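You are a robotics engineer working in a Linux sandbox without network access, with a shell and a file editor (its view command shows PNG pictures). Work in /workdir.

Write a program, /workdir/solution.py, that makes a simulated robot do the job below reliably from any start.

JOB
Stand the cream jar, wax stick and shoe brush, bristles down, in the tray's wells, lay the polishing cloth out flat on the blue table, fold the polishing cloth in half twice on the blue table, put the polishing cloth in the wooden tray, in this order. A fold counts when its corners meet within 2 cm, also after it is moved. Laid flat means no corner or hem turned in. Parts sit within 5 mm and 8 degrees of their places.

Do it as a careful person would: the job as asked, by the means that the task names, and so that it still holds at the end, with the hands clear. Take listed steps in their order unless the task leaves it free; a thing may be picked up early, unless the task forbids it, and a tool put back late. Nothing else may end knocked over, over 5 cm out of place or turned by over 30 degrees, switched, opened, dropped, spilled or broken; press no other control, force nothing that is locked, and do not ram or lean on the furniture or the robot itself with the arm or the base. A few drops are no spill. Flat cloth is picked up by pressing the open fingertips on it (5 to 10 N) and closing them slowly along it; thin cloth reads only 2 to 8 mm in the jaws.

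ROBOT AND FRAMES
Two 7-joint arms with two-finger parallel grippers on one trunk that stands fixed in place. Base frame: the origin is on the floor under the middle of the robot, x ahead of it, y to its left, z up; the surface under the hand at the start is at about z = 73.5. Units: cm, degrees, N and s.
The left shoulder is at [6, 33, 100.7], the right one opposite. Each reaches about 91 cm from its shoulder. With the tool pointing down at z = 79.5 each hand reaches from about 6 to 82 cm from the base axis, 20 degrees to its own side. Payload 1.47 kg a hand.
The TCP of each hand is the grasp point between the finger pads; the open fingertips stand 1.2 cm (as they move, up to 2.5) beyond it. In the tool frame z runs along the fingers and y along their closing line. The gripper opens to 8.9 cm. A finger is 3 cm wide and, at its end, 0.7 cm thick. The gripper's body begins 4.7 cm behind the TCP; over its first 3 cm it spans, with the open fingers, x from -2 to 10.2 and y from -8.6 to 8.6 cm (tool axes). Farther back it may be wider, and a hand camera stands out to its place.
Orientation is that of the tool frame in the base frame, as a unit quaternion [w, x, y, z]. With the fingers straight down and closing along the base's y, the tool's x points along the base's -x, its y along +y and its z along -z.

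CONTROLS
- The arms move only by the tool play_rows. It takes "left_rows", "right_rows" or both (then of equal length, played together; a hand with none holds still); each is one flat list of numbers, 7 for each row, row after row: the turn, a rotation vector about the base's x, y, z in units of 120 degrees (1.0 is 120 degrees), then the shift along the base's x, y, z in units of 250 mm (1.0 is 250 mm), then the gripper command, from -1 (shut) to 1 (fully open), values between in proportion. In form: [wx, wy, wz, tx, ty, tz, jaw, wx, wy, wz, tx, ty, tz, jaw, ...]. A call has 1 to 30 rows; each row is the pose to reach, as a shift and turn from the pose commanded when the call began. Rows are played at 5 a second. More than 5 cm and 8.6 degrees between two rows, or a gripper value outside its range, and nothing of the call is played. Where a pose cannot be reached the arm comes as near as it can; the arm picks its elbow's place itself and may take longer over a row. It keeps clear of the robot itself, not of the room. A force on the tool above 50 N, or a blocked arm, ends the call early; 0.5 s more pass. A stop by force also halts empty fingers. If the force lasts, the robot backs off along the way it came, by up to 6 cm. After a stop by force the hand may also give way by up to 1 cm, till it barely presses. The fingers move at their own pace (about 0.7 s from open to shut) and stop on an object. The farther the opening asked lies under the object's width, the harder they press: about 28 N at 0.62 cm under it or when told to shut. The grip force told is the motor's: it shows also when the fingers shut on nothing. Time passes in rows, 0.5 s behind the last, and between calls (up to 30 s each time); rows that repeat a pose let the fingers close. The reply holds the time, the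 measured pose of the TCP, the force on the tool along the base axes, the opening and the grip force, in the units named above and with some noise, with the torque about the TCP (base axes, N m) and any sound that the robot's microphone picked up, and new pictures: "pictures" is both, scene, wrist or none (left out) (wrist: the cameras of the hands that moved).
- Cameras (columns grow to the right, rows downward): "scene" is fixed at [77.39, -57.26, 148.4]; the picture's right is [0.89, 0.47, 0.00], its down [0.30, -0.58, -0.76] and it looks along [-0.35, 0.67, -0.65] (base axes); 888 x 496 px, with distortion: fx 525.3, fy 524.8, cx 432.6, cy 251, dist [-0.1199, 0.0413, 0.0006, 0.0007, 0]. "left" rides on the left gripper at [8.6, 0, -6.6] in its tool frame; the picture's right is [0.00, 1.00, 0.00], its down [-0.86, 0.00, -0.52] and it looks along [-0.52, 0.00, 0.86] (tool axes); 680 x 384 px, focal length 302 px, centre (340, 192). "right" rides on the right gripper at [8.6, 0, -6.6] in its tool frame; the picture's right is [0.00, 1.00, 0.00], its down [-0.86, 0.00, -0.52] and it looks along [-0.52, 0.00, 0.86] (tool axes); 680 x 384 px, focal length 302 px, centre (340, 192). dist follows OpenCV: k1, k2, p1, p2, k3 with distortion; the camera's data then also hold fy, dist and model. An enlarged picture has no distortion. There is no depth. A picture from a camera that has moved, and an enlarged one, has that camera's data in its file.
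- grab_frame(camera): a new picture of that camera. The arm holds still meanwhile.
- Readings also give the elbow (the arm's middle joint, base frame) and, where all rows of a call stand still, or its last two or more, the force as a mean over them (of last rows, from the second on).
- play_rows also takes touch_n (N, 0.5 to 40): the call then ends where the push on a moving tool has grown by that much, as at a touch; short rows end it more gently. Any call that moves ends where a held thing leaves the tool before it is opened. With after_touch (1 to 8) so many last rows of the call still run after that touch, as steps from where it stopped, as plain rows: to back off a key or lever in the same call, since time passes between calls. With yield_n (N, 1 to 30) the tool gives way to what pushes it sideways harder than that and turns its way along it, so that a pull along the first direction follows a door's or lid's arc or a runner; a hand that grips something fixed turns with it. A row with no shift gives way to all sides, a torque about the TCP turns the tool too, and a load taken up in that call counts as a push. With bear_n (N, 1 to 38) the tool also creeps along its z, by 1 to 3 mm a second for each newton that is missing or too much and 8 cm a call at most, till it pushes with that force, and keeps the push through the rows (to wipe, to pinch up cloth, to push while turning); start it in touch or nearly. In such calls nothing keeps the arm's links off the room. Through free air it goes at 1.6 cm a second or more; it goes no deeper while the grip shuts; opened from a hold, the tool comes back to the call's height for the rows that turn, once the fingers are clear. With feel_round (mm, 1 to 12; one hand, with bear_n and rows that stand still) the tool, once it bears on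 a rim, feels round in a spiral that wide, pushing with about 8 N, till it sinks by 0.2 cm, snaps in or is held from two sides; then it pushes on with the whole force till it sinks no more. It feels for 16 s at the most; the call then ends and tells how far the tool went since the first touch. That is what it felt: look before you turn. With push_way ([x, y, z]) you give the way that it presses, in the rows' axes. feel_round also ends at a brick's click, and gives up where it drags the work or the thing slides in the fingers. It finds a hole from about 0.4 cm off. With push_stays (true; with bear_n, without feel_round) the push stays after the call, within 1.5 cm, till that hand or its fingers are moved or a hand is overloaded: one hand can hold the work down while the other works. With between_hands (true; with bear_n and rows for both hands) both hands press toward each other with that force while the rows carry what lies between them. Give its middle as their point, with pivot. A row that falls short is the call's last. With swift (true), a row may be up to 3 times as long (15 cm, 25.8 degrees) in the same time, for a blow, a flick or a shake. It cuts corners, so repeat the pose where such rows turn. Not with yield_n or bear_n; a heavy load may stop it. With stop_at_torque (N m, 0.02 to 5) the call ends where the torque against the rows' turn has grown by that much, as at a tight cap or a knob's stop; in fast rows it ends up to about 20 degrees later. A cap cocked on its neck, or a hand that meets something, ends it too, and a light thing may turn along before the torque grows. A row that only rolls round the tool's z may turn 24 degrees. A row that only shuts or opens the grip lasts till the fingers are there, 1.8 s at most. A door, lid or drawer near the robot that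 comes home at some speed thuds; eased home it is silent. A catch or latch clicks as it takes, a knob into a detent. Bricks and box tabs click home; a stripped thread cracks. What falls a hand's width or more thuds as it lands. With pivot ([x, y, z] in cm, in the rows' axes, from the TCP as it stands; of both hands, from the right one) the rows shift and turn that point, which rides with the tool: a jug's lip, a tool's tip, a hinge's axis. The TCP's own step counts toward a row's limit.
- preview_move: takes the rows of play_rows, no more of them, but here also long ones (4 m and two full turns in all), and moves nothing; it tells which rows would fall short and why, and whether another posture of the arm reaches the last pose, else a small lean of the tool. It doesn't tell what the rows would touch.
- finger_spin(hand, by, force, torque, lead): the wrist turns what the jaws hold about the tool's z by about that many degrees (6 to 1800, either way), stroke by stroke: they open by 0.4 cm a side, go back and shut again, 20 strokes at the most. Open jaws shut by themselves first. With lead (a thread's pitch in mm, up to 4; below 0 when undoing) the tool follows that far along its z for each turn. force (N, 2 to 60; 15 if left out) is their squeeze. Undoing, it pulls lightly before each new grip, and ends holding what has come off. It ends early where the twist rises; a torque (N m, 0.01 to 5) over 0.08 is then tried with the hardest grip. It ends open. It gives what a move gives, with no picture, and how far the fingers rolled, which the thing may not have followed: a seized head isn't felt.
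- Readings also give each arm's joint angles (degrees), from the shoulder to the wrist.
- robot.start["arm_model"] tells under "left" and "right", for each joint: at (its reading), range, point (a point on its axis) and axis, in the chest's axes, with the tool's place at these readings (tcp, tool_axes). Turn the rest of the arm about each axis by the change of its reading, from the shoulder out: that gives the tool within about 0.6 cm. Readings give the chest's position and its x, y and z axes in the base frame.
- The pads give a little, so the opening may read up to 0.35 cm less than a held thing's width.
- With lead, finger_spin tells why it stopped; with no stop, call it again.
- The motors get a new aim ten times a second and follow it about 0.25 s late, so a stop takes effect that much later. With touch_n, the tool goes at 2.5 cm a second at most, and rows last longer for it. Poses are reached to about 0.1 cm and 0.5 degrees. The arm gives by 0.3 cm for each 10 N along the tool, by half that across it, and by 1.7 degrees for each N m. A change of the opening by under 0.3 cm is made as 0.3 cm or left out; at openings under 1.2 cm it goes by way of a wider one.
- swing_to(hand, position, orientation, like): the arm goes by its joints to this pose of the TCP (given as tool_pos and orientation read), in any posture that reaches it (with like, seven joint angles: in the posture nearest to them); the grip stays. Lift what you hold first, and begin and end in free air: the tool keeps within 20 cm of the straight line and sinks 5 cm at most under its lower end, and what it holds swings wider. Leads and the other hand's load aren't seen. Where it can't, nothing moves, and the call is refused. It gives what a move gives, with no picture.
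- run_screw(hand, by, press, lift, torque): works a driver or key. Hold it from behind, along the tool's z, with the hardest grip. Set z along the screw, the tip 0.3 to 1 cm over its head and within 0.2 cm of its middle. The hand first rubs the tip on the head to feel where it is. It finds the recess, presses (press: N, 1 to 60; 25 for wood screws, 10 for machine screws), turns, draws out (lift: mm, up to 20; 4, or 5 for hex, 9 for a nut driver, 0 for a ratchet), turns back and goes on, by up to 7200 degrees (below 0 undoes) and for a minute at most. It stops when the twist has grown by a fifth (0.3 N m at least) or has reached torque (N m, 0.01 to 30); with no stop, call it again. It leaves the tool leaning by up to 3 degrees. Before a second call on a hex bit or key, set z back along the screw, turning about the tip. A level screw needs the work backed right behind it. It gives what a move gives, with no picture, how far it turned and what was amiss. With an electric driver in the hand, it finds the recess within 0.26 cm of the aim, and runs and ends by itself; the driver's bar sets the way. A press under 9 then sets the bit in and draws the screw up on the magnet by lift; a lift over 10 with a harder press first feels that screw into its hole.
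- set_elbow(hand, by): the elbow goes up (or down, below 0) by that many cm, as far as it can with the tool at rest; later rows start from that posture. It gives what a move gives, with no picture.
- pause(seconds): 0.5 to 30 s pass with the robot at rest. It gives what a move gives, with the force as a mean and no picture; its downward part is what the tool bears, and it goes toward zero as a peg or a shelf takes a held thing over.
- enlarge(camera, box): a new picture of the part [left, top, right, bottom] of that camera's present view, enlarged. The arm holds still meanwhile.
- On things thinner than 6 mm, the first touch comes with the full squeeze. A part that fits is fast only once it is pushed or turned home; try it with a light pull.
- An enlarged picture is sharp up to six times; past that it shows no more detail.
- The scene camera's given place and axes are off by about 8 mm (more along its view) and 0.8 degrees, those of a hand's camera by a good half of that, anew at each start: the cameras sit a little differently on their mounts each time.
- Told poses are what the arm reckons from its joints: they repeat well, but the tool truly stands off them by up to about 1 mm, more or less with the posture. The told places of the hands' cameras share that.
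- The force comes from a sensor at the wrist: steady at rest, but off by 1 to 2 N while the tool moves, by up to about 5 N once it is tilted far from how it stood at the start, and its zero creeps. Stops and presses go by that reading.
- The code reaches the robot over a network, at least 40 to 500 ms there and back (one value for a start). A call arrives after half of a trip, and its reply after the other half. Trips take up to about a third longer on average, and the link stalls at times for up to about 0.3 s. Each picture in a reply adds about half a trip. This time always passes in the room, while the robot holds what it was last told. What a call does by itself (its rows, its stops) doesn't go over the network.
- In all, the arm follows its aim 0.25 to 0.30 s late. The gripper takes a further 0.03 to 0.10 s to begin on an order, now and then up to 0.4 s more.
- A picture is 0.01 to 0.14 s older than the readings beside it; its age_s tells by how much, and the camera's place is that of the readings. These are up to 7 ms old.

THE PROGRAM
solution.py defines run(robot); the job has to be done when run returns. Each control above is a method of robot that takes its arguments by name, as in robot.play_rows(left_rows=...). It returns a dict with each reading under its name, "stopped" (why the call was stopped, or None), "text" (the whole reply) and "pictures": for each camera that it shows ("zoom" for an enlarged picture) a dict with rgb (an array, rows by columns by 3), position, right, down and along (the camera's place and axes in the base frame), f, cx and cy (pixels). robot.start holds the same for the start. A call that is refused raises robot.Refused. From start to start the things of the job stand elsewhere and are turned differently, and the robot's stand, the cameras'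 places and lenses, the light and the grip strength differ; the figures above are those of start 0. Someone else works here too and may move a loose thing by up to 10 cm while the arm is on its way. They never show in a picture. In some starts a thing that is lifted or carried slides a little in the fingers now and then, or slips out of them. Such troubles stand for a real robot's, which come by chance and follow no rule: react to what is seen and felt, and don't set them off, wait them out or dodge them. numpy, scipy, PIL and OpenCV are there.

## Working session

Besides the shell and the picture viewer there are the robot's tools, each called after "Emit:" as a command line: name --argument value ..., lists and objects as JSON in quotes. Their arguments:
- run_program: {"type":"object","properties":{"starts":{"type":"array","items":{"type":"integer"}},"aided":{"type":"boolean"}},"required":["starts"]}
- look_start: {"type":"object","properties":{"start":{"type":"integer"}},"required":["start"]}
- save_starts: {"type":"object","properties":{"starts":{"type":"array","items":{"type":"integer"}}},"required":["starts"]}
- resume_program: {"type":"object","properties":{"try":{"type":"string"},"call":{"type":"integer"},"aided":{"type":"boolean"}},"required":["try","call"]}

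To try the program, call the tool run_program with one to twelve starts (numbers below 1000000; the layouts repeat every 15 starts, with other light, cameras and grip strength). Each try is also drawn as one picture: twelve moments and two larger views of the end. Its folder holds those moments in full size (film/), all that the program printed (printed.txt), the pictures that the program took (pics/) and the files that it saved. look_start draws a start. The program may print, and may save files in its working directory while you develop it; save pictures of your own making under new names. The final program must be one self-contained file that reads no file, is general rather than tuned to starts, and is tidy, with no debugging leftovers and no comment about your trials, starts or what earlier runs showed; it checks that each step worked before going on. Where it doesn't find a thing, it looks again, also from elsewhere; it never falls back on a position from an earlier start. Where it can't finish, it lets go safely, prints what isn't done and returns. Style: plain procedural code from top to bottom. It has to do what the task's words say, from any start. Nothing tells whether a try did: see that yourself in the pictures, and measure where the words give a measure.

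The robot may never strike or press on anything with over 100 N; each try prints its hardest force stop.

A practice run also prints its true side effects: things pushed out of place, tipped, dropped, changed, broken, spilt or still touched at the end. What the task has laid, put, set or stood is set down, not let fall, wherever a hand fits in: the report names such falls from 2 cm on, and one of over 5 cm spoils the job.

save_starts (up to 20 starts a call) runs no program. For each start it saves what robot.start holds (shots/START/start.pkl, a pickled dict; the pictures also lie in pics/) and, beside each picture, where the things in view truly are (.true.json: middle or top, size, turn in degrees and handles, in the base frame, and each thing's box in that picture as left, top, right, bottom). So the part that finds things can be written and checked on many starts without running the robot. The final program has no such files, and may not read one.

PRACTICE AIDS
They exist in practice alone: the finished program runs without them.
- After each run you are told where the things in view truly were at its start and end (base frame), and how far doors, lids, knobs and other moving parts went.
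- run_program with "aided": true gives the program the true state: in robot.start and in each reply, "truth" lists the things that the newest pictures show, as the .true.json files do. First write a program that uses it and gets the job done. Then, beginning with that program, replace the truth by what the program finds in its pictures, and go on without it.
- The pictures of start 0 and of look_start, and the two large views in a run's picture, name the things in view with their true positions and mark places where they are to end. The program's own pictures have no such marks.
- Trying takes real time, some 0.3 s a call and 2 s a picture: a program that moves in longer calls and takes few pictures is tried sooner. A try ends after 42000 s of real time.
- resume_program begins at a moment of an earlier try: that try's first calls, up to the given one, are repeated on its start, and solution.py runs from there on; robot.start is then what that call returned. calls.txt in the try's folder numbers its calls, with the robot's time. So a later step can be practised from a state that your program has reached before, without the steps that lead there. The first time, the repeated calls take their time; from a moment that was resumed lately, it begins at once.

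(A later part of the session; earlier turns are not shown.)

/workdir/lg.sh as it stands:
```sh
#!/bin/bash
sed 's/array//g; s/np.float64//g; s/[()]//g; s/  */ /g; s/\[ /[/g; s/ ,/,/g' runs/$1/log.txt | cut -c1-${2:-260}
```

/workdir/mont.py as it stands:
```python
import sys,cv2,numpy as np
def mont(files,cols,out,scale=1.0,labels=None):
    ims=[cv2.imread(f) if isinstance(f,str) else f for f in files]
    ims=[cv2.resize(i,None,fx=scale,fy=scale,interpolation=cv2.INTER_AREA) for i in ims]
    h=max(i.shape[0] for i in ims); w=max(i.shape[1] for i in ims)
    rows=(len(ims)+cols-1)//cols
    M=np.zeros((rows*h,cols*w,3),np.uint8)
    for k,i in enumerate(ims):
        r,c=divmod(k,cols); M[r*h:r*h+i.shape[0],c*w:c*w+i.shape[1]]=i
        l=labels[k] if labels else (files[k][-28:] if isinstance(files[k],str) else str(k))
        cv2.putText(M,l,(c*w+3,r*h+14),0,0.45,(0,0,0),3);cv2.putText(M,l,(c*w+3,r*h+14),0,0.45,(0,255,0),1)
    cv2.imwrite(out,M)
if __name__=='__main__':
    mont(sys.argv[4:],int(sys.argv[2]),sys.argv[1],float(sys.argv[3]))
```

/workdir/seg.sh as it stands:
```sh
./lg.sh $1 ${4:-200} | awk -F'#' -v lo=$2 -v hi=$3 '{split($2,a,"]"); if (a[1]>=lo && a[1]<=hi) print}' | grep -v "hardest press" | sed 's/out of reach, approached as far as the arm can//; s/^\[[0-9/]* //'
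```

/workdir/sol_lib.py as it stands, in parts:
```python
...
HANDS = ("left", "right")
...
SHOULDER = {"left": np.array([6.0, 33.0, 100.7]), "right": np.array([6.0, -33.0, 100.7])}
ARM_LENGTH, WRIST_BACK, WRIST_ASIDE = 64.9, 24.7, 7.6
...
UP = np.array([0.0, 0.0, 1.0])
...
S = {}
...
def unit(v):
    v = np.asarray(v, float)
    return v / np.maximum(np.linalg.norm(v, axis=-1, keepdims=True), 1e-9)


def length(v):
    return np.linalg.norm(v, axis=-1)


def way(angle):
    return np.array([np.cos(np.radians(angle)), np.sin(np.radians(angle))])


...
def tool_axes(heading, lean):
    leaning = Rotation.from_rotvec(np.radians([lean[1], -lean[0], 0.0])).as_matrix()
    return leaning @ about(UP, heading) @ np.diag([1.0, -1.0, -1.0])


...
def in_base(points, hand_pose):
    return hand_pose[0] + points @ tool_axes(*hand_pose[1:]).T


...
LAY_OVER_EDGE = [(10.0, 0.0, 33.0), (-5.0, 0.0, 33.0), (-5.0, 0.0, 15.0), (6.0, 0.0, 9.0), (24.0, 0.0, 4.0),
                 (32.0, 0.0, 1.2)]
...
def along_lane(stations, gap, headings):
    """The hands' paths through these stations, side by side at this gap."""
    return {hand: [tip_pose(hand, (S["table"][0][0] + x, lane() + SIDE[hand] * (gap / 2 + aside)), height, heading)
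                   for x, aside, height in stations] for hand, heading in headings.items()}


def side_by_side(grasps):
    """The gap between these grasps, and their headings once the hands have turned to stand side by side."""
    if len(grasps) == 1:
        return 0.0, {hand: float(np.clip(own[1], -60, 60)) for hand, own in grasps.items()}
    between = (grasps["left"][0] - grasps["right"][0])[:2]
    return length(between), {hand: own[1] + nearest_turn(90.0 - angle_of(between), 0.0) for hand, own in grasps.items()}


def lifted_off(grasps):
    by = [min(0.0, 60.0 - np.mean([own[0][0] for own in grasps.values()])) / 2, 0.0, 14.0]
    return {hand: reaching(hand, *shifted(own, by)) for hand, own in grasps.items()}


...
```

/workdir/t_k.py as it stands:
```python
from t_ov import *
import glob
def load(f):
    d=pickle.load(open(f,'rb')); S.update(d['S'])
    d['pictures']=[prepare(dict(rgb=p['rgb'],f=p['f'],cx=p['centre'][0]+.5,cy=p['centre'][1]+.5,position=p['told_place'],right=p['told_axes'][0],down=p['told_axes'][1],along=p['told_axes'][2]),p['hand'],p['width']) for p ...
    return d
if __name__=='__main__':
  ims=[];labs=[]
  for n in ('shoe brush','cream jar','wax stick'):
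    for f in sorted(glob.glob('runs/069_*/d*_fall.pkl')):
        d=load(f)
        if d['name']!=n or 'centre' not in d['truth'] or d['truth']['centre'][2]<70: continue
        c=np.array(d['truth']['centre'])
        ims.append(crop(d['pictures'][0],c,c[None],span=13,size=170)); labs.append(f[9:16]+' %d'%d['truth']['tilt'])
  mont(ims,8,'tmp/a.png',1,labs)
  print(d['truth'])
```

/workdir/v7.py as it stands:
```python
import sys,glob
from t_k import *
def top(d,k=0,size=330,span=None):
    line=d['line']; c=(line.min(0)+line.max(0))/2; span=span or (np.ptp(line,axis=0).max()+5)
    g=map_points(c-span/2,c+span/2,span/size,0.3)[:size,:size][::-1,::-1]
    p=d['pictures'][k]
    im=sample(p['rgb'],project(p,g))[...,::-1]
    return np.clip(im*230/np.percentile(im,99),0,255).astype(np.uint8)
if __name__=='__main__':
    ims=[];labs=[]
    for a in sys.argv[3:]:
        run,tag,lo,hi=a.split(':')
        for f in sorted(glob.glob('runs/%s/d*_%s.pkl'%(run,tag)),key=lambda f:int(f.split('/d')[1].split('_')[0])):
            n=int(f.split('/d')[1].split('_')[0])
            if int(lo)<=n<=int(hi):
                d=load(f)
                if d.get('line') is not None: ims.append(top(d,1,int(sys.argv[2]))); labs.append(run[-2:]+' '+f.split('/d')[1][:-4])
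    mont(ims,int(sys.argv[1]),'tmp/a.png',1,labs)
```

```bash
cd /workdir; ./lg.sh 081_start33 400 | grep -v swing
```

```text
[8/0 #2] LANE -20.91 [32.13 -9.11]
[11/2 #3] look [21 8 33 106 -37 53 72] [37 -40 -34 146 -37 41 25]
[13/4 #3] canon [44 7 8 106 -33 51 69] [9 -33 -10 148 -9 34 5]
[13/5 #3] preview left hand would fall short: row 6, 7 row 6: the arm would meet the other arm; short by 9.2 cm and 0.0 degrees; another posture of the arm reaches the
[13/5 #3] fold -25.0 False
[15/6 #4] look [44 7 8 106 -33 52 69] [9 -33 -10 148 -9 34 5]
[16/7 #4] canon [44 7 8 106 -33 52 69] [9 -33 -10 148 -9 34 5]
[16/8 #4] fold 65.0 True
[21/11 #5] hover [28 36 18 80 -11 66 -43] [-1 6 0 122 0 52 89]
[30/20 #7] laid [16 27 24 112 32 41 -12] [22 62 -1 44 -22 94 48]
[38/26 #11] look [34 7 19 106 -34 52 69] [-2 -33 0 148 2 34 -3]
[40/28 #11] canon [41 7 11 106 -32 52 68] [9 -33 -10 148 -9 34 5]
[44/30 #12] end [48 9 5 129 -1 42 143] [0 -15 34 154 13 40 113]
[47/33 #13] tilt 19 [94 15 -36 142 -26 18 174] [-13 -14 52 171 -21 3 151]
[47/33 #13] [8.19, 21.09, 127.9] [3.2, -28.1, 129.91]
[47/33 #13] preview right hand would fall short: row 1 row 1: the arm would meet the robot's body; short by 0.3 cm and 6.0 degrees; another posture of the arm reaches th
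[47/33 #13] right hand would fall short: row 1 row 1: the arm would meet the robot's body; short by 0.3 cm and 6.0 degrees; another posture of the arm reaches the last pose
[48/34 #14] back [78 9 -25 131 6 42 140] [20 -16 15 157 7 39 119]
[52/36 #15] look [72 7 -22 106 -28 50 66] [24 -36 -24 147 -24 37 16]
[54/38 #15] canon [72 7 -22 106 -28 50 66] [10 -34 -11 148 -10 34 6]
[54/38 #15] LANE -10.72 [32.05 -3. ]
[56/39 #16] look [68 -8 -24 123 -34 46 64] [12 -30 3 146 -10 35 22]
[59/41 #16] canon [10 -9 31 124 -23 42 55] [25 -30 -9 145 -21 37 29]
[59/42 #16] preview left hand would fall short: row 6 row 6: the arm would meet the other arm; short by 7.4 cm and 0.0 degrees; another posture of the arm reaches the la
[59/42 #16] fold -25.0 False
[61/43 #17] look [10 -9 31 124 -23 43 56] [24 -30 -9 145 -21 37 29]
[63/44 #17] canon [10 -9 31 124 -23 43 56] [24 -30 -9 145 -21 37 29]
[63/44 #17] fold 65.0 True
[67/47 #18] hover [6 25 32 99 -15 60 -47] [17 7 -6 120 1 53 100]
[76/54 #20] laid [-6 20 35 124 32 43 -21] [31 60 -5 48 -16 85 56]
[84/60 #24] look [-7 -11 47 124 -17 42 51] [14 -30 1 146 -13 35 23]
[86/61 #24] canon [9 -9 32 124 -23 43 55] [24 -30 -8 145 -21 36 29]
[91/64 #25] end [8 2 39 139 -2 40 138] [19 -7 22 147 4 39 128]
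[96/67 #26] tilt 19 [132 22 -71 152 18 12 137] [-36 -17 91 163 10 6 137]
[96/67 #26] [1.29, 20.49, 127.3] [2.1, -23.81, 128.69]
[97/68 #27] tilt 25 [136 27 -70 155 20 7 141] [-36 -23 97 165 12 1 142]
[97/68 #27] [-1.4, 19.1, 126.0] [-0.69, -21.69, 127.39]
[98/69 #28] tilt 30 [139 33 -68 156 22 3 144] [-38 -27 103 166 14 -4 146]
[98/69 #28] [-3.9, 17.71, 124.2] [-2.29, -20.12, 126.19]
[100/72 #29] tilt 35 [141 38 -66 157 24 0 148] [-37 -34 104 168 2 -9 161]
[100/72 #29] [-6.3, 16.79, 122.39] [-4.9, -18.5, 124.31]
[100/72 #29] preview right hand would fall short: row 1 row 1: the arm would meet the robot's body; short by 0.2 cm and 3.0 degrees; another posture of the arm reaches th
[100/72 #29] right hand would fall short: row 1 row 1: the arm would meet the robot's body; short by 0.2 cm and 3.0 degrees; another posture of the arm reaches the last pose
[102/73 #30] back [141 9 -92 141 14 41 128] [-4 -12 47 149 13 40 122]
[106/76 #31] look [156 18 -118 124 -6 40 44] [7 -30 7 146 -6 34 18]
[111/80 #31] canon [11 -9 30 124 -23 43 56] [24 -30 -9 145 -21 37 29]
```

```bash
cd /workdir && for r in 080_start32 080_start34 062_start22 062_start29 080_start41 080_start43; do echo $r; ./lg.sh $r 330 | grep -v "hardest press\|\] \(edge\|bare\|tray\|flat\|touched\|closed\|lifted\|LOOK\|unwind\)" | grep -B7 "put down" | grep -v "^--" | sed 's/out of reach, approached as far as the arm can//; s/^\[[0-9/]* //' | cut -c1-210 | head -28; done
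```

```text
080_start32
#109] choices 4.3, [[63., -6.], 17, [49., -6.], -72], 38.0
#117] LAY 38.0, 0.0, 33.0 ['left', 'right']
#118] !! left hand : row 5 row 5: the arm would meet the other arm; short by 1.9 cm and 0.0 degrees
#119] !! right hand : row 3 row 3: the arm would meet the other arm; short by 2.0 cm and 6.0 degrees
#120] !! right hand : row 2 row 2: the arm would meet the other arm; short by 2.2 cm and 7.0 degrees
#121] !! right hand : row 1 row 1: the arm would meet the other arm; short by 1.3 cm and 4.0 degrees
#122] !! right hand : row 1 row 1: the arm would meet the other arm; short by 0.4 cm and 1.0 degrees
#122] put down ['left', 'right'] ['left', 'right']
#240] taut 13.2 0.24 0.24
#249] choices 6.8, [[51., -5.], 67, [67., -3.], 90], 10.0
#257] LAY 10.0, 0.0, 33.0 ['left', 'right']
#258] !! left hand : row 3 row 3: the arm would meet the other arm; short by 0.9 cm and 0.0 degrees
#258] !! the right wrist leant on something, up to 25 N
#259] !! the left wrist leant on something, up to 51 N
#259] !! stopped in row 3 left hand: the arm was blocked hand on the other arm; the commanded pose is now the measured one
#259] put down ['left', 'right'] ['left', 'right']
#274] !! left hand : row 1 row 1: the arm would meet the other arm; short by 1.8 cm and 6.0 degrees
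#276] !! left hand : row 2 row 2: the arm would meet the other arm; short by 0.6 cm and 1.0 degrees
#282] LAY 10.0, 0.0, 33.0 ['left', 'right']
#283] !! left hand : row 1 row 1: the arm would meet the other arm; short by 1.0 cm and 0.0 degrees
#284] !! left hand : row 2 row 2: the arm would meet the other arm; short by 1.1 cm and 0.0 degrees
#285] !! left hand : row 2 row 2: the arm would meet the other arm; short by 1.3 cm and 0.0 degrees
#286] !! left hand : row 1 row 1: the arm would meet the other arm; short by 1.6 cm and 0.0 degrees
#286] put down ['left', 'right'] ['left', 'right']
080_start34
#234] ROUND
#240] choices -2.9, [[55., 21.], -2], 12.0
#248] LAY 12.0, -6.0, 39.0 ['left']
#250] !! left hand : row 12 row 12: joint 1 at its end 1 is at the shoulder; short by 0.7 cm and 0.0 degrees
#251] !! left hand : row 1 row 1: joint 1 at its end 1 is at the shoulder; short by 1.7 cm and 0.0 degrees
#252] !! left hand : row 1 row 1: joint 1 at its end 1 is at the shoulder; short by 1.7 cm and 0.0 degrees
#253] !! left hand : row 1 row 1: joint 1 at its end 1 is at the shoulder; short by 3.4 cm and 0.0 degrees
#253] put down ['left'] ['left']
#263] choices -4.7, [[52., -9.], -32], 12.0
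#271] LAY 12.0, -6.0, 39.0 ['left']
#272] !! left hand : row 2 row 2: joint 1 at its end 1 is at the shoulder; short by 1.9 cm and 0.0 degrees
#273] !! left hand : row 1 row 1: joint 1 at its end 1 is at the shoulder; short by 1.2 cm and 0.0 degrees
#274] !! left hand : row 1 row 1: joint 1 at its end 1 is at the shoulder; short by 2.8 cm and 1.0 degrees
#275] !! left hand : row 1 row 1: joint 1 at its end 1 is at the shoulder; short by 1.9 cm and 0.0 degrees
#275] put down ['left'] ['left']
062_start22
#76] choices -0.8, [[72., -2.], -5, [72., -18.], -80], 10.0
#83] LAY 10.0, 0.0, 33.0 ['left', 'right']
#86] taut 20.12 0.84 0.2
#95] near edge 33.82 135
#95] choices 2.3, [[65., -1.], -24, [52., -9.], -70], 10.0
#102] LAY 10.0, 0.0, 33.0 ['left', 'right']
#103] !! stopped in row 1 left hand: the arm was blocked arm near the other arm; the commanded pose is now the measured one
#103] put down ['left', 'right'] ['left', 'right']
#105] !! right hand : row 2 row 2: the arm would meet the other arm; short by 1.2 cm and 0.0 degrees
#105] !! stopped in row 2 left hand: the arm was blocked arm near the other arm; the commanded pose is now the measured one
#106] !! stopped in row 1 left hand: the arm was blocked arm near the other arm; the commanded pose is now the measured one
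#106] put down ['left'] ['left']
062_start29
#136] choices 5.6, [[52., -8.], 59, [66., -16.], 54], 10.0
#143] !! left hand : row 2 row 2: the arm would meet the other arm; short by 0.7 cm and 0.0 degrees
#158] LAY 10.0, 0.0, 33.0 ['left', 'right']
#159] !! left hand : row 1 row 1: the arm would meet the other arm; short by 1.1 cm and 0.0 degrees
#160] !! left hand : row 2 row 2: the arm would meet the other arm; short by 1.9 cm and 0.0 degrees
#161] !! left hand : row 1 row 1: the arm would meet the other arm; short by 1.3 cm and 0.0 degrees
#162] !! left hand : row 2 row 2: the arm would meet the other arm; short by 0.9 cm and 0.0 degrees
#162] put down ['left', 'right'] ['left', 'right']
#192] choices 7.2, [[49., -12.], 58, [67., -17.], 72], 38.0
#198] !! stopped in row 9 left hand: the arm was blocked arm near the other arm; the commanded pose is now the measured one
#199] LAY 38.0, 0.0, 33.0 ['left', 'right']
#201] !! left hand : row 1 row 1: the arm would meet the other arm; short by 2.7 cm and 7.0 degrees
#202] !! left hand : row 1 row 1: the arm would meet the other arm; short by 2.6 cm and 6.0 degrees
#203] !! left hand : row 1 row 1: the arm would meet the other arm; short by 2.5 cm and 6.0 degrees
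#204] !! left hand : row 1 row 1: the arm would meet the other arm; short by 2.6 cm and 6.0 degrees
#204] put down ['left', 'right'] ['left', 'right']
080_start41
080_start43
```

```bash
cd /workdir && cat > t_arm.py <<'E'
import glob,pickle,re,sys
from sol_lib import *
def arm_points(hand, hp):
    z = tool_axes(*hp[1:])[:, 2]
    top = hp[0] - WRIST_BACK * z
    arm = top - SHOULDER[hand]
    wrist = top - WRIST_ASIDE * unit(arm - (arm @ z) * z)
    d = wrist - SHOULDER[hand]; D = min(length(d), 64.8)
    a = (D * D + 29.8 ** 2 - 35.1 ** 2) / (2 * D); u = unit(d)
    elbow = SHOULDER[hand] + a * u + np.sqrt(max(29.8 ** 2 - a * a, 0)) * unit(UP - u[2] * u)
    return np.vstack([np.linspace(hp[0] - 8 * z, top, 6), np.linspace(wrist, elbow, 12)])
R=[]
for run in sorted(glob.glob('runs/080_*')+glob.glob('runs/062_*')):
    ev=[int(re.search(r'#(\d+)',l)[1]) for l in open(run+'/log.txt') if '!!' in l and 'other arm' in l]
    for f in glob.glob(run+'/d*_spread.pkl'):
        d=pickle.load(open(f,'rb')); S.update(d['S']); g=d['grasps']; n=int(f.split('/d')[1].split('_')[0])
        if len(g)<2: continue
        bad=any(n<e<n+14 for e in ev)
        lo=lifted_off(g); l=along_lane(LAY_OVER_EDGE[:1],*side_by_side(g))
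        D=lambda q:cdist(*[arm_points(h,q[h]) for h in HANDS]).min()
        mid=min(D({h:[a+(b-a)*s for a,b in zip(lo[h],l[h][0])] for h in HANDS}) for s in (.15,.3,.5,1))
        b=g['left'][0]-g['right'][0]
        R.append((min(D(g),D(lo)),D(g),D(lo),mid,bad,run[5:],n,b[:2].round(),[round(g[h][1]) for h in HANDS],cdist(*map(hand_points,g.values())).min(),cdist(*map(hand_points,lo.values())).min()))
R.sort(key=lambda r:r[0])
print(len(R))
for i,r in enumerate(R):
    if i<45 or r[4]: print(i,'%.1f %.1f %.1f'%r[1:4],'BAD' if r[4] else '   ',*r[5:9],'%.1f %.1f'%r[9:])
E
python3 t_arm.py
```

```text
360
0 7.1 5.3 7.3     080_start34 366 [-19.   0.] [9, -9] 3.5 3.5
1 6.0 5.5 6.5 BAD 080_start32 270 [-14.   2.] [77, -19] 2.9 2.9
2 9.1 5.6 7.0 BAD 080_start30 647 [-22.  -0.] [88, 92] 9.6 9.6
3 9.1 5.8 7.5     080_start35 118 [-22.   0.] [75, 92] 9.8 9.8
4 6.4 5.9 7.1 BAD 080_start32 249 [-17.  -2.] [67, 90] 3.4 3.4
5 9.3 6.2 7.8     080_start35 235 [-23.   1.] [73, 87] 10.1 10.1
6 9.5 6.3 8.0     080_start35 936 [-23.   1.] [75, 89] 10.3 10.3
7 8.1 6.6 8.2     080_start37 118 [-19.   2.] [-13, -7] 3.0 3.0
8 8.0 6.6 8.4     062_start19 134 [-20.  -1.] [0, 4] 4.5 4.5
9 9.3 6.6 8.0     080_start43 404 [-21.   2.] [-2, 83] 4.4 4.4
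10 9.0 6.8 7.9     080_start33 403 [-22.  -3.] [95, 94] 9.6 9.6
11 9.0 6.9 8.1     080_start33 533 [-22.  -2.] [93, 91] 9.6 9.6
12 8.1 7.4 8.9     080_start33 727 [-18.   4.] [-3, 11] 2.8 3.1
13 9.9 7.8 8.9     062_start18 133 [-23.  -1.] [84, 93] 10.2 10.2
14 10.2 8.2 9.3     080_start33 212 [-23.  -1.] [88, 87] 10.8 10.8
15 10.0 8.3 9.5     080_start33 866 [-22.  -1.] [81, 85] 9.6 9.6
16 10.2 8.3 9.7     080_start33 968 [-23.  -2.] [90, 91] 10.6 10.7
17 10.6 8.5 10.3     080_start34 638 [-22.   2.] [75, 83] 9.5 9.5
18 8.6 8.5 9.2 BAD 080_start32 109 [14.  1.] [17, -72] 3.5 3.5
19 9.6 8.6 10.8     080_start37 781 [22. -2.] [-96, -95] 9.8 9.8
20 8.8 8.8 9.4 BAD 080_start37 707 [-16.   1.] [60, 60] 3.8 3.6
21 8.8 8.8 9.9     080_start42 624 [-15.   6.] [61, 0] 4.9 4.9
22 9.8 9.1 10.1     080_start31 392 [-19.  -1.] [1, -4] 3.7 3.7
23 11.0 9.4 10.4     080_start33 987 [-22.   1.] [91, 81] 9.6 9.6
24 9.6 9.5 10.3 BAD 080_start41 507 [-13.   6.] [48, 20] 2.9 2.9
25 9.7 9.7 10.8     080_start44 342 [10.  9.] [12, -48] 2.7 2.7
26 9.9 9.8 10.6     080_start41 584 [-12.   8.] [52, 4] 3.1 3.1
27 11.2 9.8 10.8     080_start43 423 [-23.  -3.] [91, 92] 10.8 10.8
28 10.0 9.8 11.0     080_start31 332 [11.  9.] [0, -41] 3.0 3.0
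29 10.9 10.1 11.3     080_start30 910 [-23.  -2.] [90, 84] 10.3 10.3
30 10.8 10.1 11.3     080_start35 313 [-23.  -2.] [90, 102] 10.3 10.3
31 10.1 10.1 10.7     080_start41 487 [-11.   8.] [50, -9] 2.7 2.7
32 10.7 10.1 11.0     080_start30 851 [-21.  -1.] [-4, 89] 4.6 4.6
33 10.6 10.1 11.4 BAD 062_start29 192 [-17.   6.] [58, 72] 5.5 5.5
34 10.7 10.1 11.0     080_start30 578 [-21.  -1.] [-8, 93] 4.2 4.2
35 11.5 10.4 11.5     080_start37 246 [-23.  -1.] [92, 89] 10.8 10.8
36 11.4 10.5 11.3     080_start35 254 [-22.  -2.] [92, 93] 9.7 9.7
37 11.0 10.5 11.3     080_start35 403 [-21.  -0.] [86, 98] 8.5 8.5
38 11.5 10.6 11.6     080_start37 196 [-22.  -0.] [92, 93] 9.7 9.7
39 11.5 10.6 11.1     080_start37 295 [-21.  -2.] [-3, 90] 4.3 4.3
40 11.0 10.8 11.6 BAD 080_start37 138 [16.  3.] [-68, -66] 3.8 3.8
41 11.6 10.9 12.0     080_start35 423 [-23.  -1.] [85, 85] 10.8 10.8
42 12.1 11.0 12.6     080_start30 961 [23.  0.] [-88, -93] 10.1 10.1
43 12.0 11.0 12.1     080_start43 365 [-23.  -1.] [86, 89] 11.0 11.0
44 12.0 11.1 12.2     080_start37 832 [-23.  -0.] [90, 90] 10.5 10.5
49 11.6 11.5 12.3 BAD 062_start29 136 [-14.   8.] [59, 54] 3.7 3.7
79 12.8 12.8 12.8 BAD 062_start22 95 [13.  7.] [-24, -70] 3.0 3.0
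```

```bash
cd /workdir && cat > v11.py <<'E'
import sys,glob
from v7 import *
ims=[];labs=[]
size=int(sys.argv[2])
for a in sys.argv[3:]:
    run,lo,hi=a.split(':')
    for f in sorted(glob.glob('runs/%s/d*.pkl'%(run)),key=lambda f:int(f.split('/d')[1].split('_')[0])):
        n=int(f.split('/d')[1].split('_')[0]); tag=f.split('_')[-1][:-4]
        if int(lo)<=n<=int(hi) and tag in('spread','wipe','flat'):
            d=load(f); im=top(d,1,size,40).copy(); line=d['line']; c=(line.min(0)+line.max(0))/2
            for h,g in d.get('grasps',{}).items():
                q=lambda p:tuple(int(v) for v in (size/2-(p[1]-c[1])*size/40,size/2-(p[0]-c[0])*size/40))
                p=in_base(np.array([0,0,2.4]),g)[:2]; w=2*way(g[1]+90)
                cv2.line(im,q(p-w),q(p+w),(0,0,255) if h=='left' else (255,0,0),2)
            ims.append(im); labs.append('%s %d %s %.2f'%(run[-2:],n,tag[:4],d['truth'][1] if d['truth'] else 0))
mont(ims,int(sys.argv[1]),'tmp/a.png',1,labs)
E
python3 v11.py 7 230 080_start35:70:460 080_start37:110:280
```

```text
(no output)
```

View /workdir/tmp/a.png

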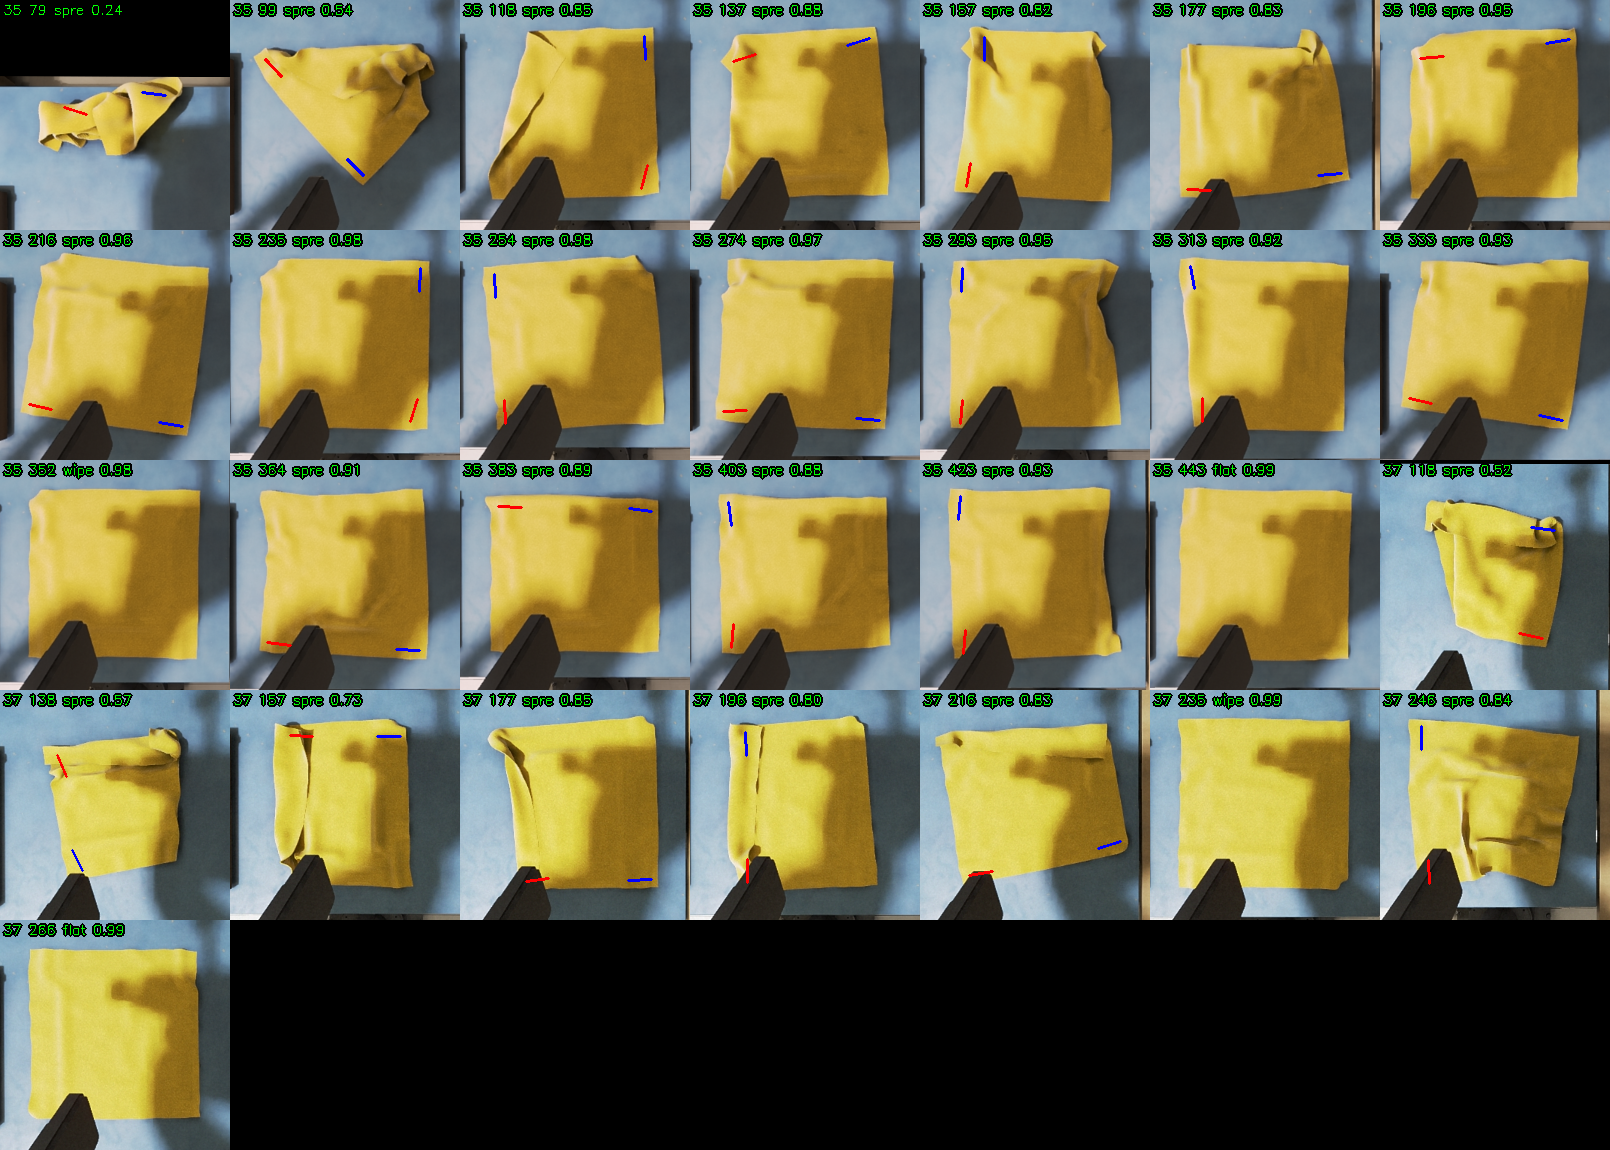

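```bash
cd /workdir && ./lg.sh 080_start36 230 | grep -v "hardest\|\] tray" | sed -n '14,52p'; ls runs/080_start36/pics | head -50 | tr '\n' ' '
```

```text
[67/59 #29] carry at 4.8
[76/72 #34] lower [0. 0.] -0.03 [-0.3 0. 0.3] [0.0, -0.04, 0.03] 4.35
[80/76 #37] in well cream jar [0. -0.07 0. ] 0.9 [61.7, 16.9, 76.1] 0
[85/82 #40] search wax stick [66.33, -8.05, 76.34], 0, 0, 0.5
[85/84 #40] search shoe brush [70.53, 18.26, 75.19], 0, 0, 0.89 [70.59, 18.36, 75.19], 0, 0, 0.84 [70.07, 33.95, 75.19], 0, 0, 0.24
[85/109 #40] plan wax stick 12.808641975308642, 'right', 30.0, 10, 0, 4.6, np.True_
[113/130 #43] close wax stick [66.23 -7.97 76.34] 0.0 0.62 [66.6, -8.1, 76.5] -152.0
[115/132 #45] close wax stick [66.17 -8.03 76.34] 0.0 0.55 [66.6, -8.1, 76.5] -152.0
[115/132 #45] search wax stick
[126/222 #47] gripped 2.24 24.5 [0. -0.7 2.4]
[126/225 #48] hold [0.16 0.09 0. ] 0.36 [66.36 -8. 76.34] [66.7, -7.8, 76.4] 3
[126/225 #48] carry at 10.8
[135/299 #53] lower [0. 0.] 2.36 [-0.4 1.8 0.8] [0.0, 0.04, 0.0] 2.24
[138/329 #56] lower [0.25 0. ] 2.32 [-0.1 0.3 0.7] [0.01, 0.03, 0.01] 2.24
[142/358 #59] lower [0.13 0.22] 2.13 [-0.7 1.3 1.1] [-0.02, 0.03, 0.0] 2.24
[145/391 #62] lower [-0.12 0.22] 2.19 [-0.4 0.9 0.7] [-0.03, -0.02, 0.0] 2.24
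[148/426 #65] lower [-0.25 0. ] 2.23 [-0.2 0.3 0.6] [-0.07, -0.01, 0.01] 2.24
[151/461 #68] lower [-0.13 -0.22] 2.11 [0. -0.2 0. ] [0.02, 0.01, 0.0] 2.24
[155/497 #71] lower [0.13 -0.22] 1.97 [0.1 0.2 0.4] [-0.04, 0.04, 0.02] 2.2
[156/506 #72] carry at 3.8
[170/594 #80] search wax stick
[170/595 #80] search shoe brush [70.67, 18.47, 75.19], 0, 0, 0.78 [70.6, 18.26, 75.19], 0, 0, 0.78 [64.89, -34.04, 75.19], 0, 0, 0.38 [69.76, 34.24, 75.19], 0, 0, 0.31
[174/600 #83] search wax stick
[174/602 #83] search shoe brush [70.58, 18.17, 75.19], 0, 0, 0.82 [70.57, 18.48, 75.19], 0, 0, 0.77 [81.33, -31.69, 75.19], 0, 0, 0.34 [69.79, 34.3, 75.19], 0, 0, 0.22
[178/607 #86] search wax stick
[178/609 #86] search shoe brush [70.26, 18.33, 75.19], 0, 0, 0.4 [70.32, 15.44, 75.19], 0, 0, 0.31 [60.98, 7.99, 75.19], 0, 0, 0.26 [48.49, 38.58, 75.19], 0, 0, 0.25
[184/614 #89] search wax stick
[184/616 #89] search shoe brush [70.54, 18.28, 75.19], 0, 0, 0.9 [70.58, 18.41, 75.19], 0, 0, 0.85 [61., 8.02, 75.19], 0, 0, 0.28 [70.32, 34.11, 75.19], 0, 0, 0.23
[187/620 #92] search wax stick
[187/621 #92] search shoe brush [70.69, 18.51, 75.19], 0, 0, 0.83 [70.58, 18.24, 75.19], 0, 0, 0.8 [65.09, -33.92, 75.19], 0, 0, 0.36 [69.85, 34.15, 75.19], 0, 0, 0.23
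[191/626 #95] search wax stick
[191/627 #95] search shoe brush [70.59, 18.17, 75.19], 0, 0, 0.82 [70.55, 18.44, 75.19], 0, 0, 0.79 [81.57, -31.71, 75.19], 0, 0, 0.36 [70.1, 34.23, 75.19], 0, 0, 0.27
[195/633 #98] search wax stick
[195/635 #98] search shoe brush [70.25, 18.31, 75.19], 0, 0, 0.32 [48.55, 38.6, 75.19], 0, 0, 0.28 [70.35, 15.48, 75.19], 0, 0, 0.26
[200/640 #101] search wax stick
[200/641 #101] search shoe brush [70.53, 18.28, 75.19], 0, 0, 0.9 [70.61, 18.42, 75.19], 0, 0, 0.84 [61.41, 8.83, 75.19], 0, 0, 0.26 [70.22, 33.93, 75.19], 0, 0, 0.22
[204/645 #104] search wax stick
[204/647 #104] search shoe brush [70.67, 18.47, 75.19], 0, 0, 0.84 [70.58, 18.28, 75.19], 0, 0, 0.79 [65.04, -33.85, 75.19], 0, 0, 0.42 [74.81, 36.03, 75.19], 0, 0, 0.26
000_left.json 000_left.png 000_right.json 000_right.png 000_scene.json 000_scene.png 004_left.json 004_left.png 005_right.json 005_right.png 012_right.json 012_right.png 016_left.json 016_left.png 019_left.json 019_left.png 023_right.json 023_right.png 025_right.json 025_right.png 029_left.json 029_left.png 030_right.json 030_right.png 034_left.json 034_left.png 037_left.json 037_left.png 041_left.json 041_left.png 044_left.json 044_left.png 051_left.json 051_left.png 054_left.json 054_left.png 055_right.json 055_right.png 059_right.json 059_right.png 061_right.json 061_right.png 066_right.json 066_right.png 069_right.json 069_right.png 102_left.json 102_left.png 103_right.json 103_right.png 
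```

```bash
cd /workdir && python3 - <<'E'
import cv2
from mont import mont
P='runs/080_start36/pics/'
ims=[cv2.imread(P+f+'.png') for f in ('054_left','055_right','059_right','061_right','066_right')]
s=cv2.imread(P+'000_scene.png')[150:342,300:640]
ims.append(cv2.resize(s,(680,384),interpolation=cv2.INTER_CUBIC))
mont(ims,2,'tmp/a.png',1)
E
grep -h "plan wax\|gripped\|lower\|in well wax" runs/0*_start{6,21}/log.txt | cut -c1-150 | grep -A3 "plan wax" | head -40
```

```text
[72/53 #38] plan wax stick (np.float64(12.496141975308642), ('right', (np.float64(15.0), 10, 0), 4.6))
[84/65 #44] plan wax stick (np.float64(12.496141975308642), ('right', (np.float64(15.0), 10, 0), 4.6))
[96/79 #50] plan wax stick (np.float64(12.496141975308642), ('right', (np.float64(30.0), 10, 0), 4.6))
[112/95 #59] plan wax stick (np.float64(12.496141975308642), ('right', (np.float64(30.0), 10, 0), 4.6))
[139/115 #72] gripped 3.41 27.5 [ 0.2 -0.5  2.6]
[147/122 #78] lower [0. 0.] 0.59 [-0.1 -0.3  0.4] [-0.03, 0.01, 0.0] 3.41
[61/44 #26] gripped 4.37 27.5 [-0.1  0.2 -0.1]
[74/67 #38] plan wax stick (np.float64(12.808641975308642), ('right', (np.float64(30.0), 10, 0), 4.6, None))
[90/86 #46] plan wax stick (np.float64(12.496141975308642), ('right', (np.float64(30.0), 10, 0), 4.6, None))
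[105/104 #54] plan wax stick (np.float64(12.496141975308642), ('right', (np.float64(30.0), 10, 0), 4.6, None))
[123/143 #61] gripped 2.17 27.5 [-0.1  0.   0.2]
[132/193 #67] lower [0. 0.] 2.03 [-0.3 -0.3  1. ] [0.01, 0.02, -0.02] 2.17
[135/214 #70] lower [0.2 0. ] 2.12 [-0.4 -0.3  0.7] [0.03, -0.04, -0.02] 2.17
--
[83/61 #42] plan wax stick (np.float64(12.496141975308642), ('right', (np.float64(30.0), 10, 0), 4.6))
[102/87 #49] gripped 2.16 26.3 [ 0.1  0.1 -0.1]
[112/134 #55] lower [0. 0.] 0.61 [ 0.2 -0.3 -0.3] [0.03, 0.06, 0.01] 2.16
[116/150 #58] in well wax stick [-0.27  0.18  0.  ] 0.31 [61.5, 12.4, 77.0] 0
--
[80/65 #38] plan wax stick (np.float64(12.808641975308642), ('right', (np.float64(15.0), 10, 0), 4.6, None))
[95/80 #44] plan wax stick (np.float64(12.808641975308642), ('right', (np.float64(15.0), 10, 0), 4.6, None))
[108/95 #50] plan wax stick (np.float64(12.808641975308642), ('right', (np.float64(15.0), 10, 0), 4.6, None))
[122/110 #56] plan wax stick (np.float64(12.496141975308642), ('right', (np.float64(30.0), 10, 0), 4.6, None))
[140/139 #63] gripped 2.11 25.1 [-0.6  1.9  4.4]
[149/200 #69] lower [0. 0.] 1.75 [ 0.1  0.1 -0.3] [0.01, 0.01, 0.0] 2.11
[153/234 #72] lower [0.2 0. ] 1.74 [ 0.1 -0.1  0.1] [0.05, 0.02, 0.0] 2.11
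```

View /workdir/tmp/a.png

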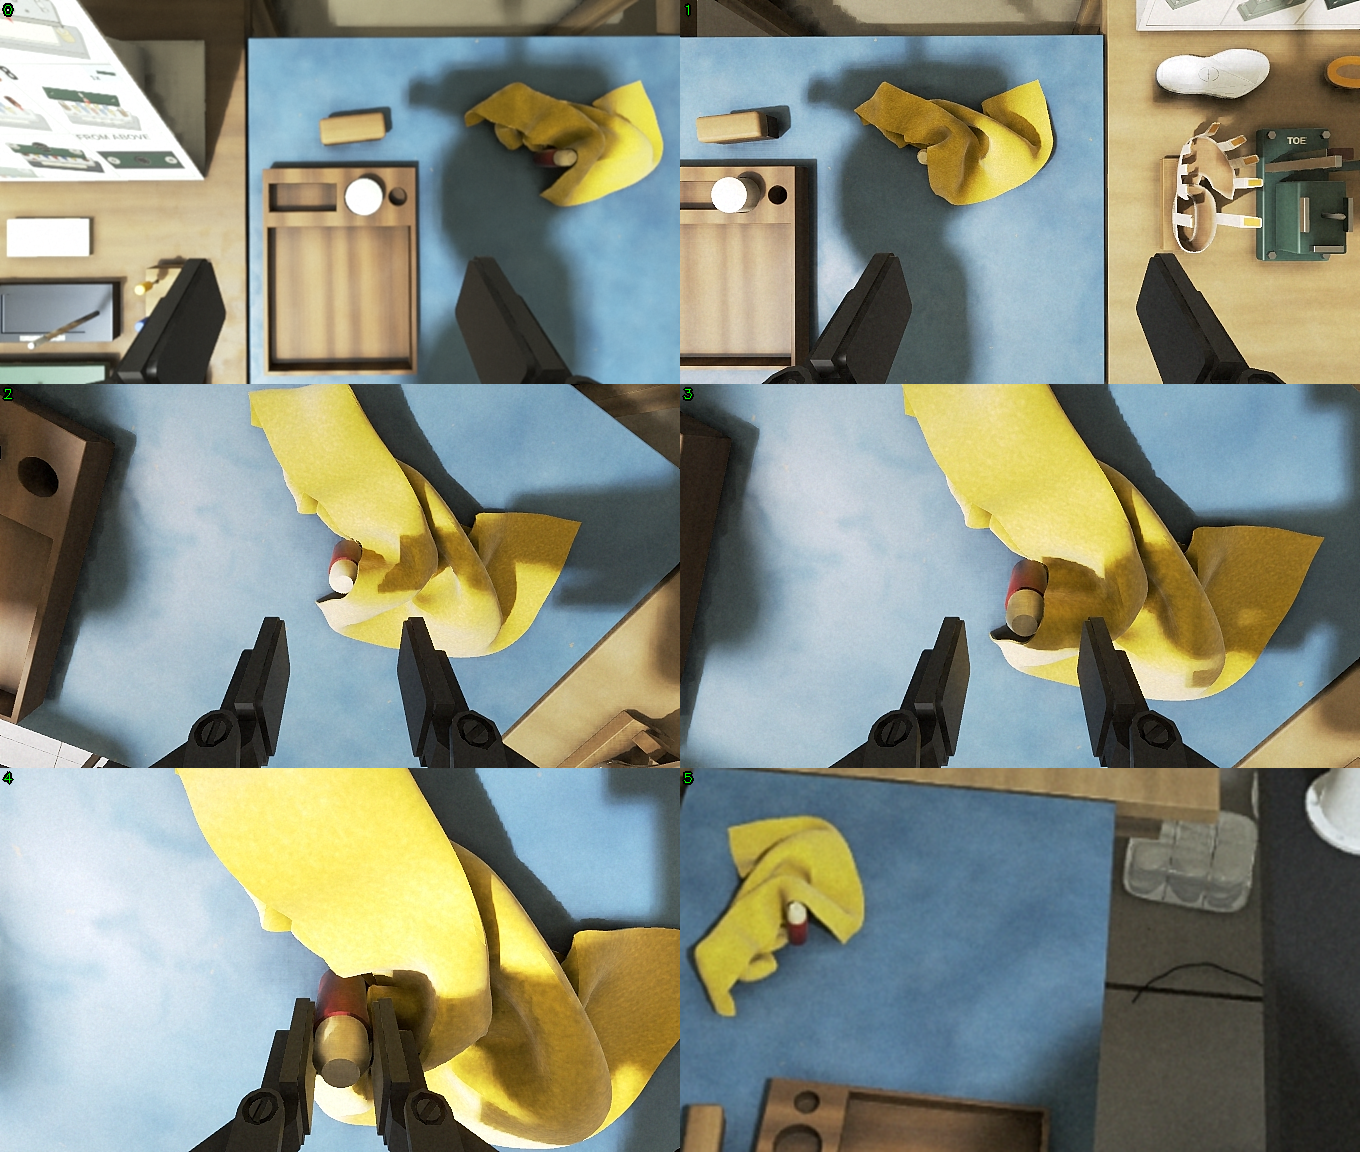

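```bash
cd /workdir && for r in runs/080_* runs/062_*; do echo -n "$r L$(( ${r##*start} % 15 )) "; ./lg.sh ${r#runs/} | grep "\] plan\|carry at" | sed 's/.*plan \([a-z]*\) [a-z]* \([0-9]*\..\).*/\1 \2/; s/.*carry at/c/' | tr '\n' ' '; echo; done | sort -k2.2n; python3 - <<'E'
import cv2,glob
from mont import mont
ims=[];labs=[]
for L in range(15):
    for r in sorted(glob.glob('runs/080_*'))+sorted(glob.glob('runs/062_*')):
        if int(r.split('start')[1])%15==L:
            ims.append(cv2.imread(sorted(glob.glob(r+'/pics/*_right.png'))[1])[20:384,0:460]); labs.append('L%d'%L); break
mont(ims,5,'tmp/a.png',0.68,labs)
E
```

```text
runs/062_start15 L0 cream 0.3 c 4.8 wax 0.6 c 5.8 shoe 0.0 c 5.8 
runs/062_start16 L1 cream 0.5 c 3.8 cream 0.2 c 3.8 wax 0.3 wax 0.3 wax 0.3 wax 0.3 wax 0.3 shoe 6.3 c 10.8 
runs/062_start17 L2 cream 0.0 c 7.8 wax 0.0 c 5.8 shoe 0.0 c 7.8 
runs/062_start18 L3 cream 6.2 c 9.8 wax 0.0 c 5.8 shoe 1.2 c 7.8 
runs/062_start19 L4 cream 0.0 c 3.8 wax 0.0 c 5.8 shoe 0.3 c 5.8 
runs/062_start20 L5 cream 0.0 c 3.8 wax 0.3 c 5.8 shoe 0.1 c 5.8 
runs/062_start21 L6 cream 1.2 c 4.8 wax 12.8 wax 12.8 wax 12.8 wax 12.4 c 9.8 shoe 0.0 c 5.8 
runs/062_start22 L7 cream 0.3 c 3.8 wax 0.0 c 5.8 shoe 0.1 c 5.8 
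runs/062_start23 L8 cream 0.3 c 3.8 wax 0.3 c 5.8 shoe 5.1 shoe 5.2 [145/119 #69] plan shoe brush inf, None [149/125 #72] plan shoe brush inf, None [153/130 #75] plan shoe brush inf, None 
runs/062_start24 L9 cream 0.3 c 3.8 wax 0.3 c 5.8 shoe 3.5 c 5.8 
runs/062_start25 L10 cream 0.0 c 3.8 wax 0.0 c 5.8 shoe 0.0 c 5.8 
runs/062_start29 L14 cream 0.0 c 4.8 wax 0.3 c 5.8 shoe 0.0 c 5.8 
runs/080_start30 L0 cream 0.3 c 3.8 wax 0.6 c 5.8 shoe 0.0 c 3.8 
runs/080_start31 L1 cream 0.4 cream 0.0 c 3.8 wax 0.3 c 3.8 shoe 9.1 c 4.8 
runs/080_start32 L2 cream 0.0 c 6.8 wax 0.0 c 5.8 shoe 0.0 c 7.8 shoe 0.0 c 7.8 
runs/080_start33 L3 cream 5.3 c 10.8 c 5.8 cream 0.0 c 3.8 wax 0.0 c 3.8 shoe 1.3 c 5.8 
runs/080_start34 L4 cream 0.0 c 3.8 wax 0.0 c 5.8 shoe 0.3 c 5.8 
runs/080_start35 L5 cream 0.0 c 3.8 wax 0.3 c 3.8 shoe 0.0 c 3.8 
runs/080_start36 L6 cream 1.1 c 4.8 wax 12.8 c 10.8 c 3.8 
runs/080_start37 L7 cream 0.3 c 3.8 wax 0.0 c 5.8 shoe 0.1 c 5.8 
runs/080_start41 L11 cream 0.0 c 3.8 wax 0.0 c 5.8 shoe 0.1 c 7.8 
runs/080_start42 L12 cream 0.0 c 3.8 wax 0.0 c 5.8 shoe 3.2 c 6.8 
runs/080_start43 L13 cream 0.9 c 3.8 wax 0.0 c 3.8 shoe 0.4 c 3.8 
runs/080_start44 L14 cream 0.0 c 4.8 wax 0.3 c 3.8 shoe 0.0 c 3.8 shoe 0.0 shoe 0.0 c 5.8 
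```

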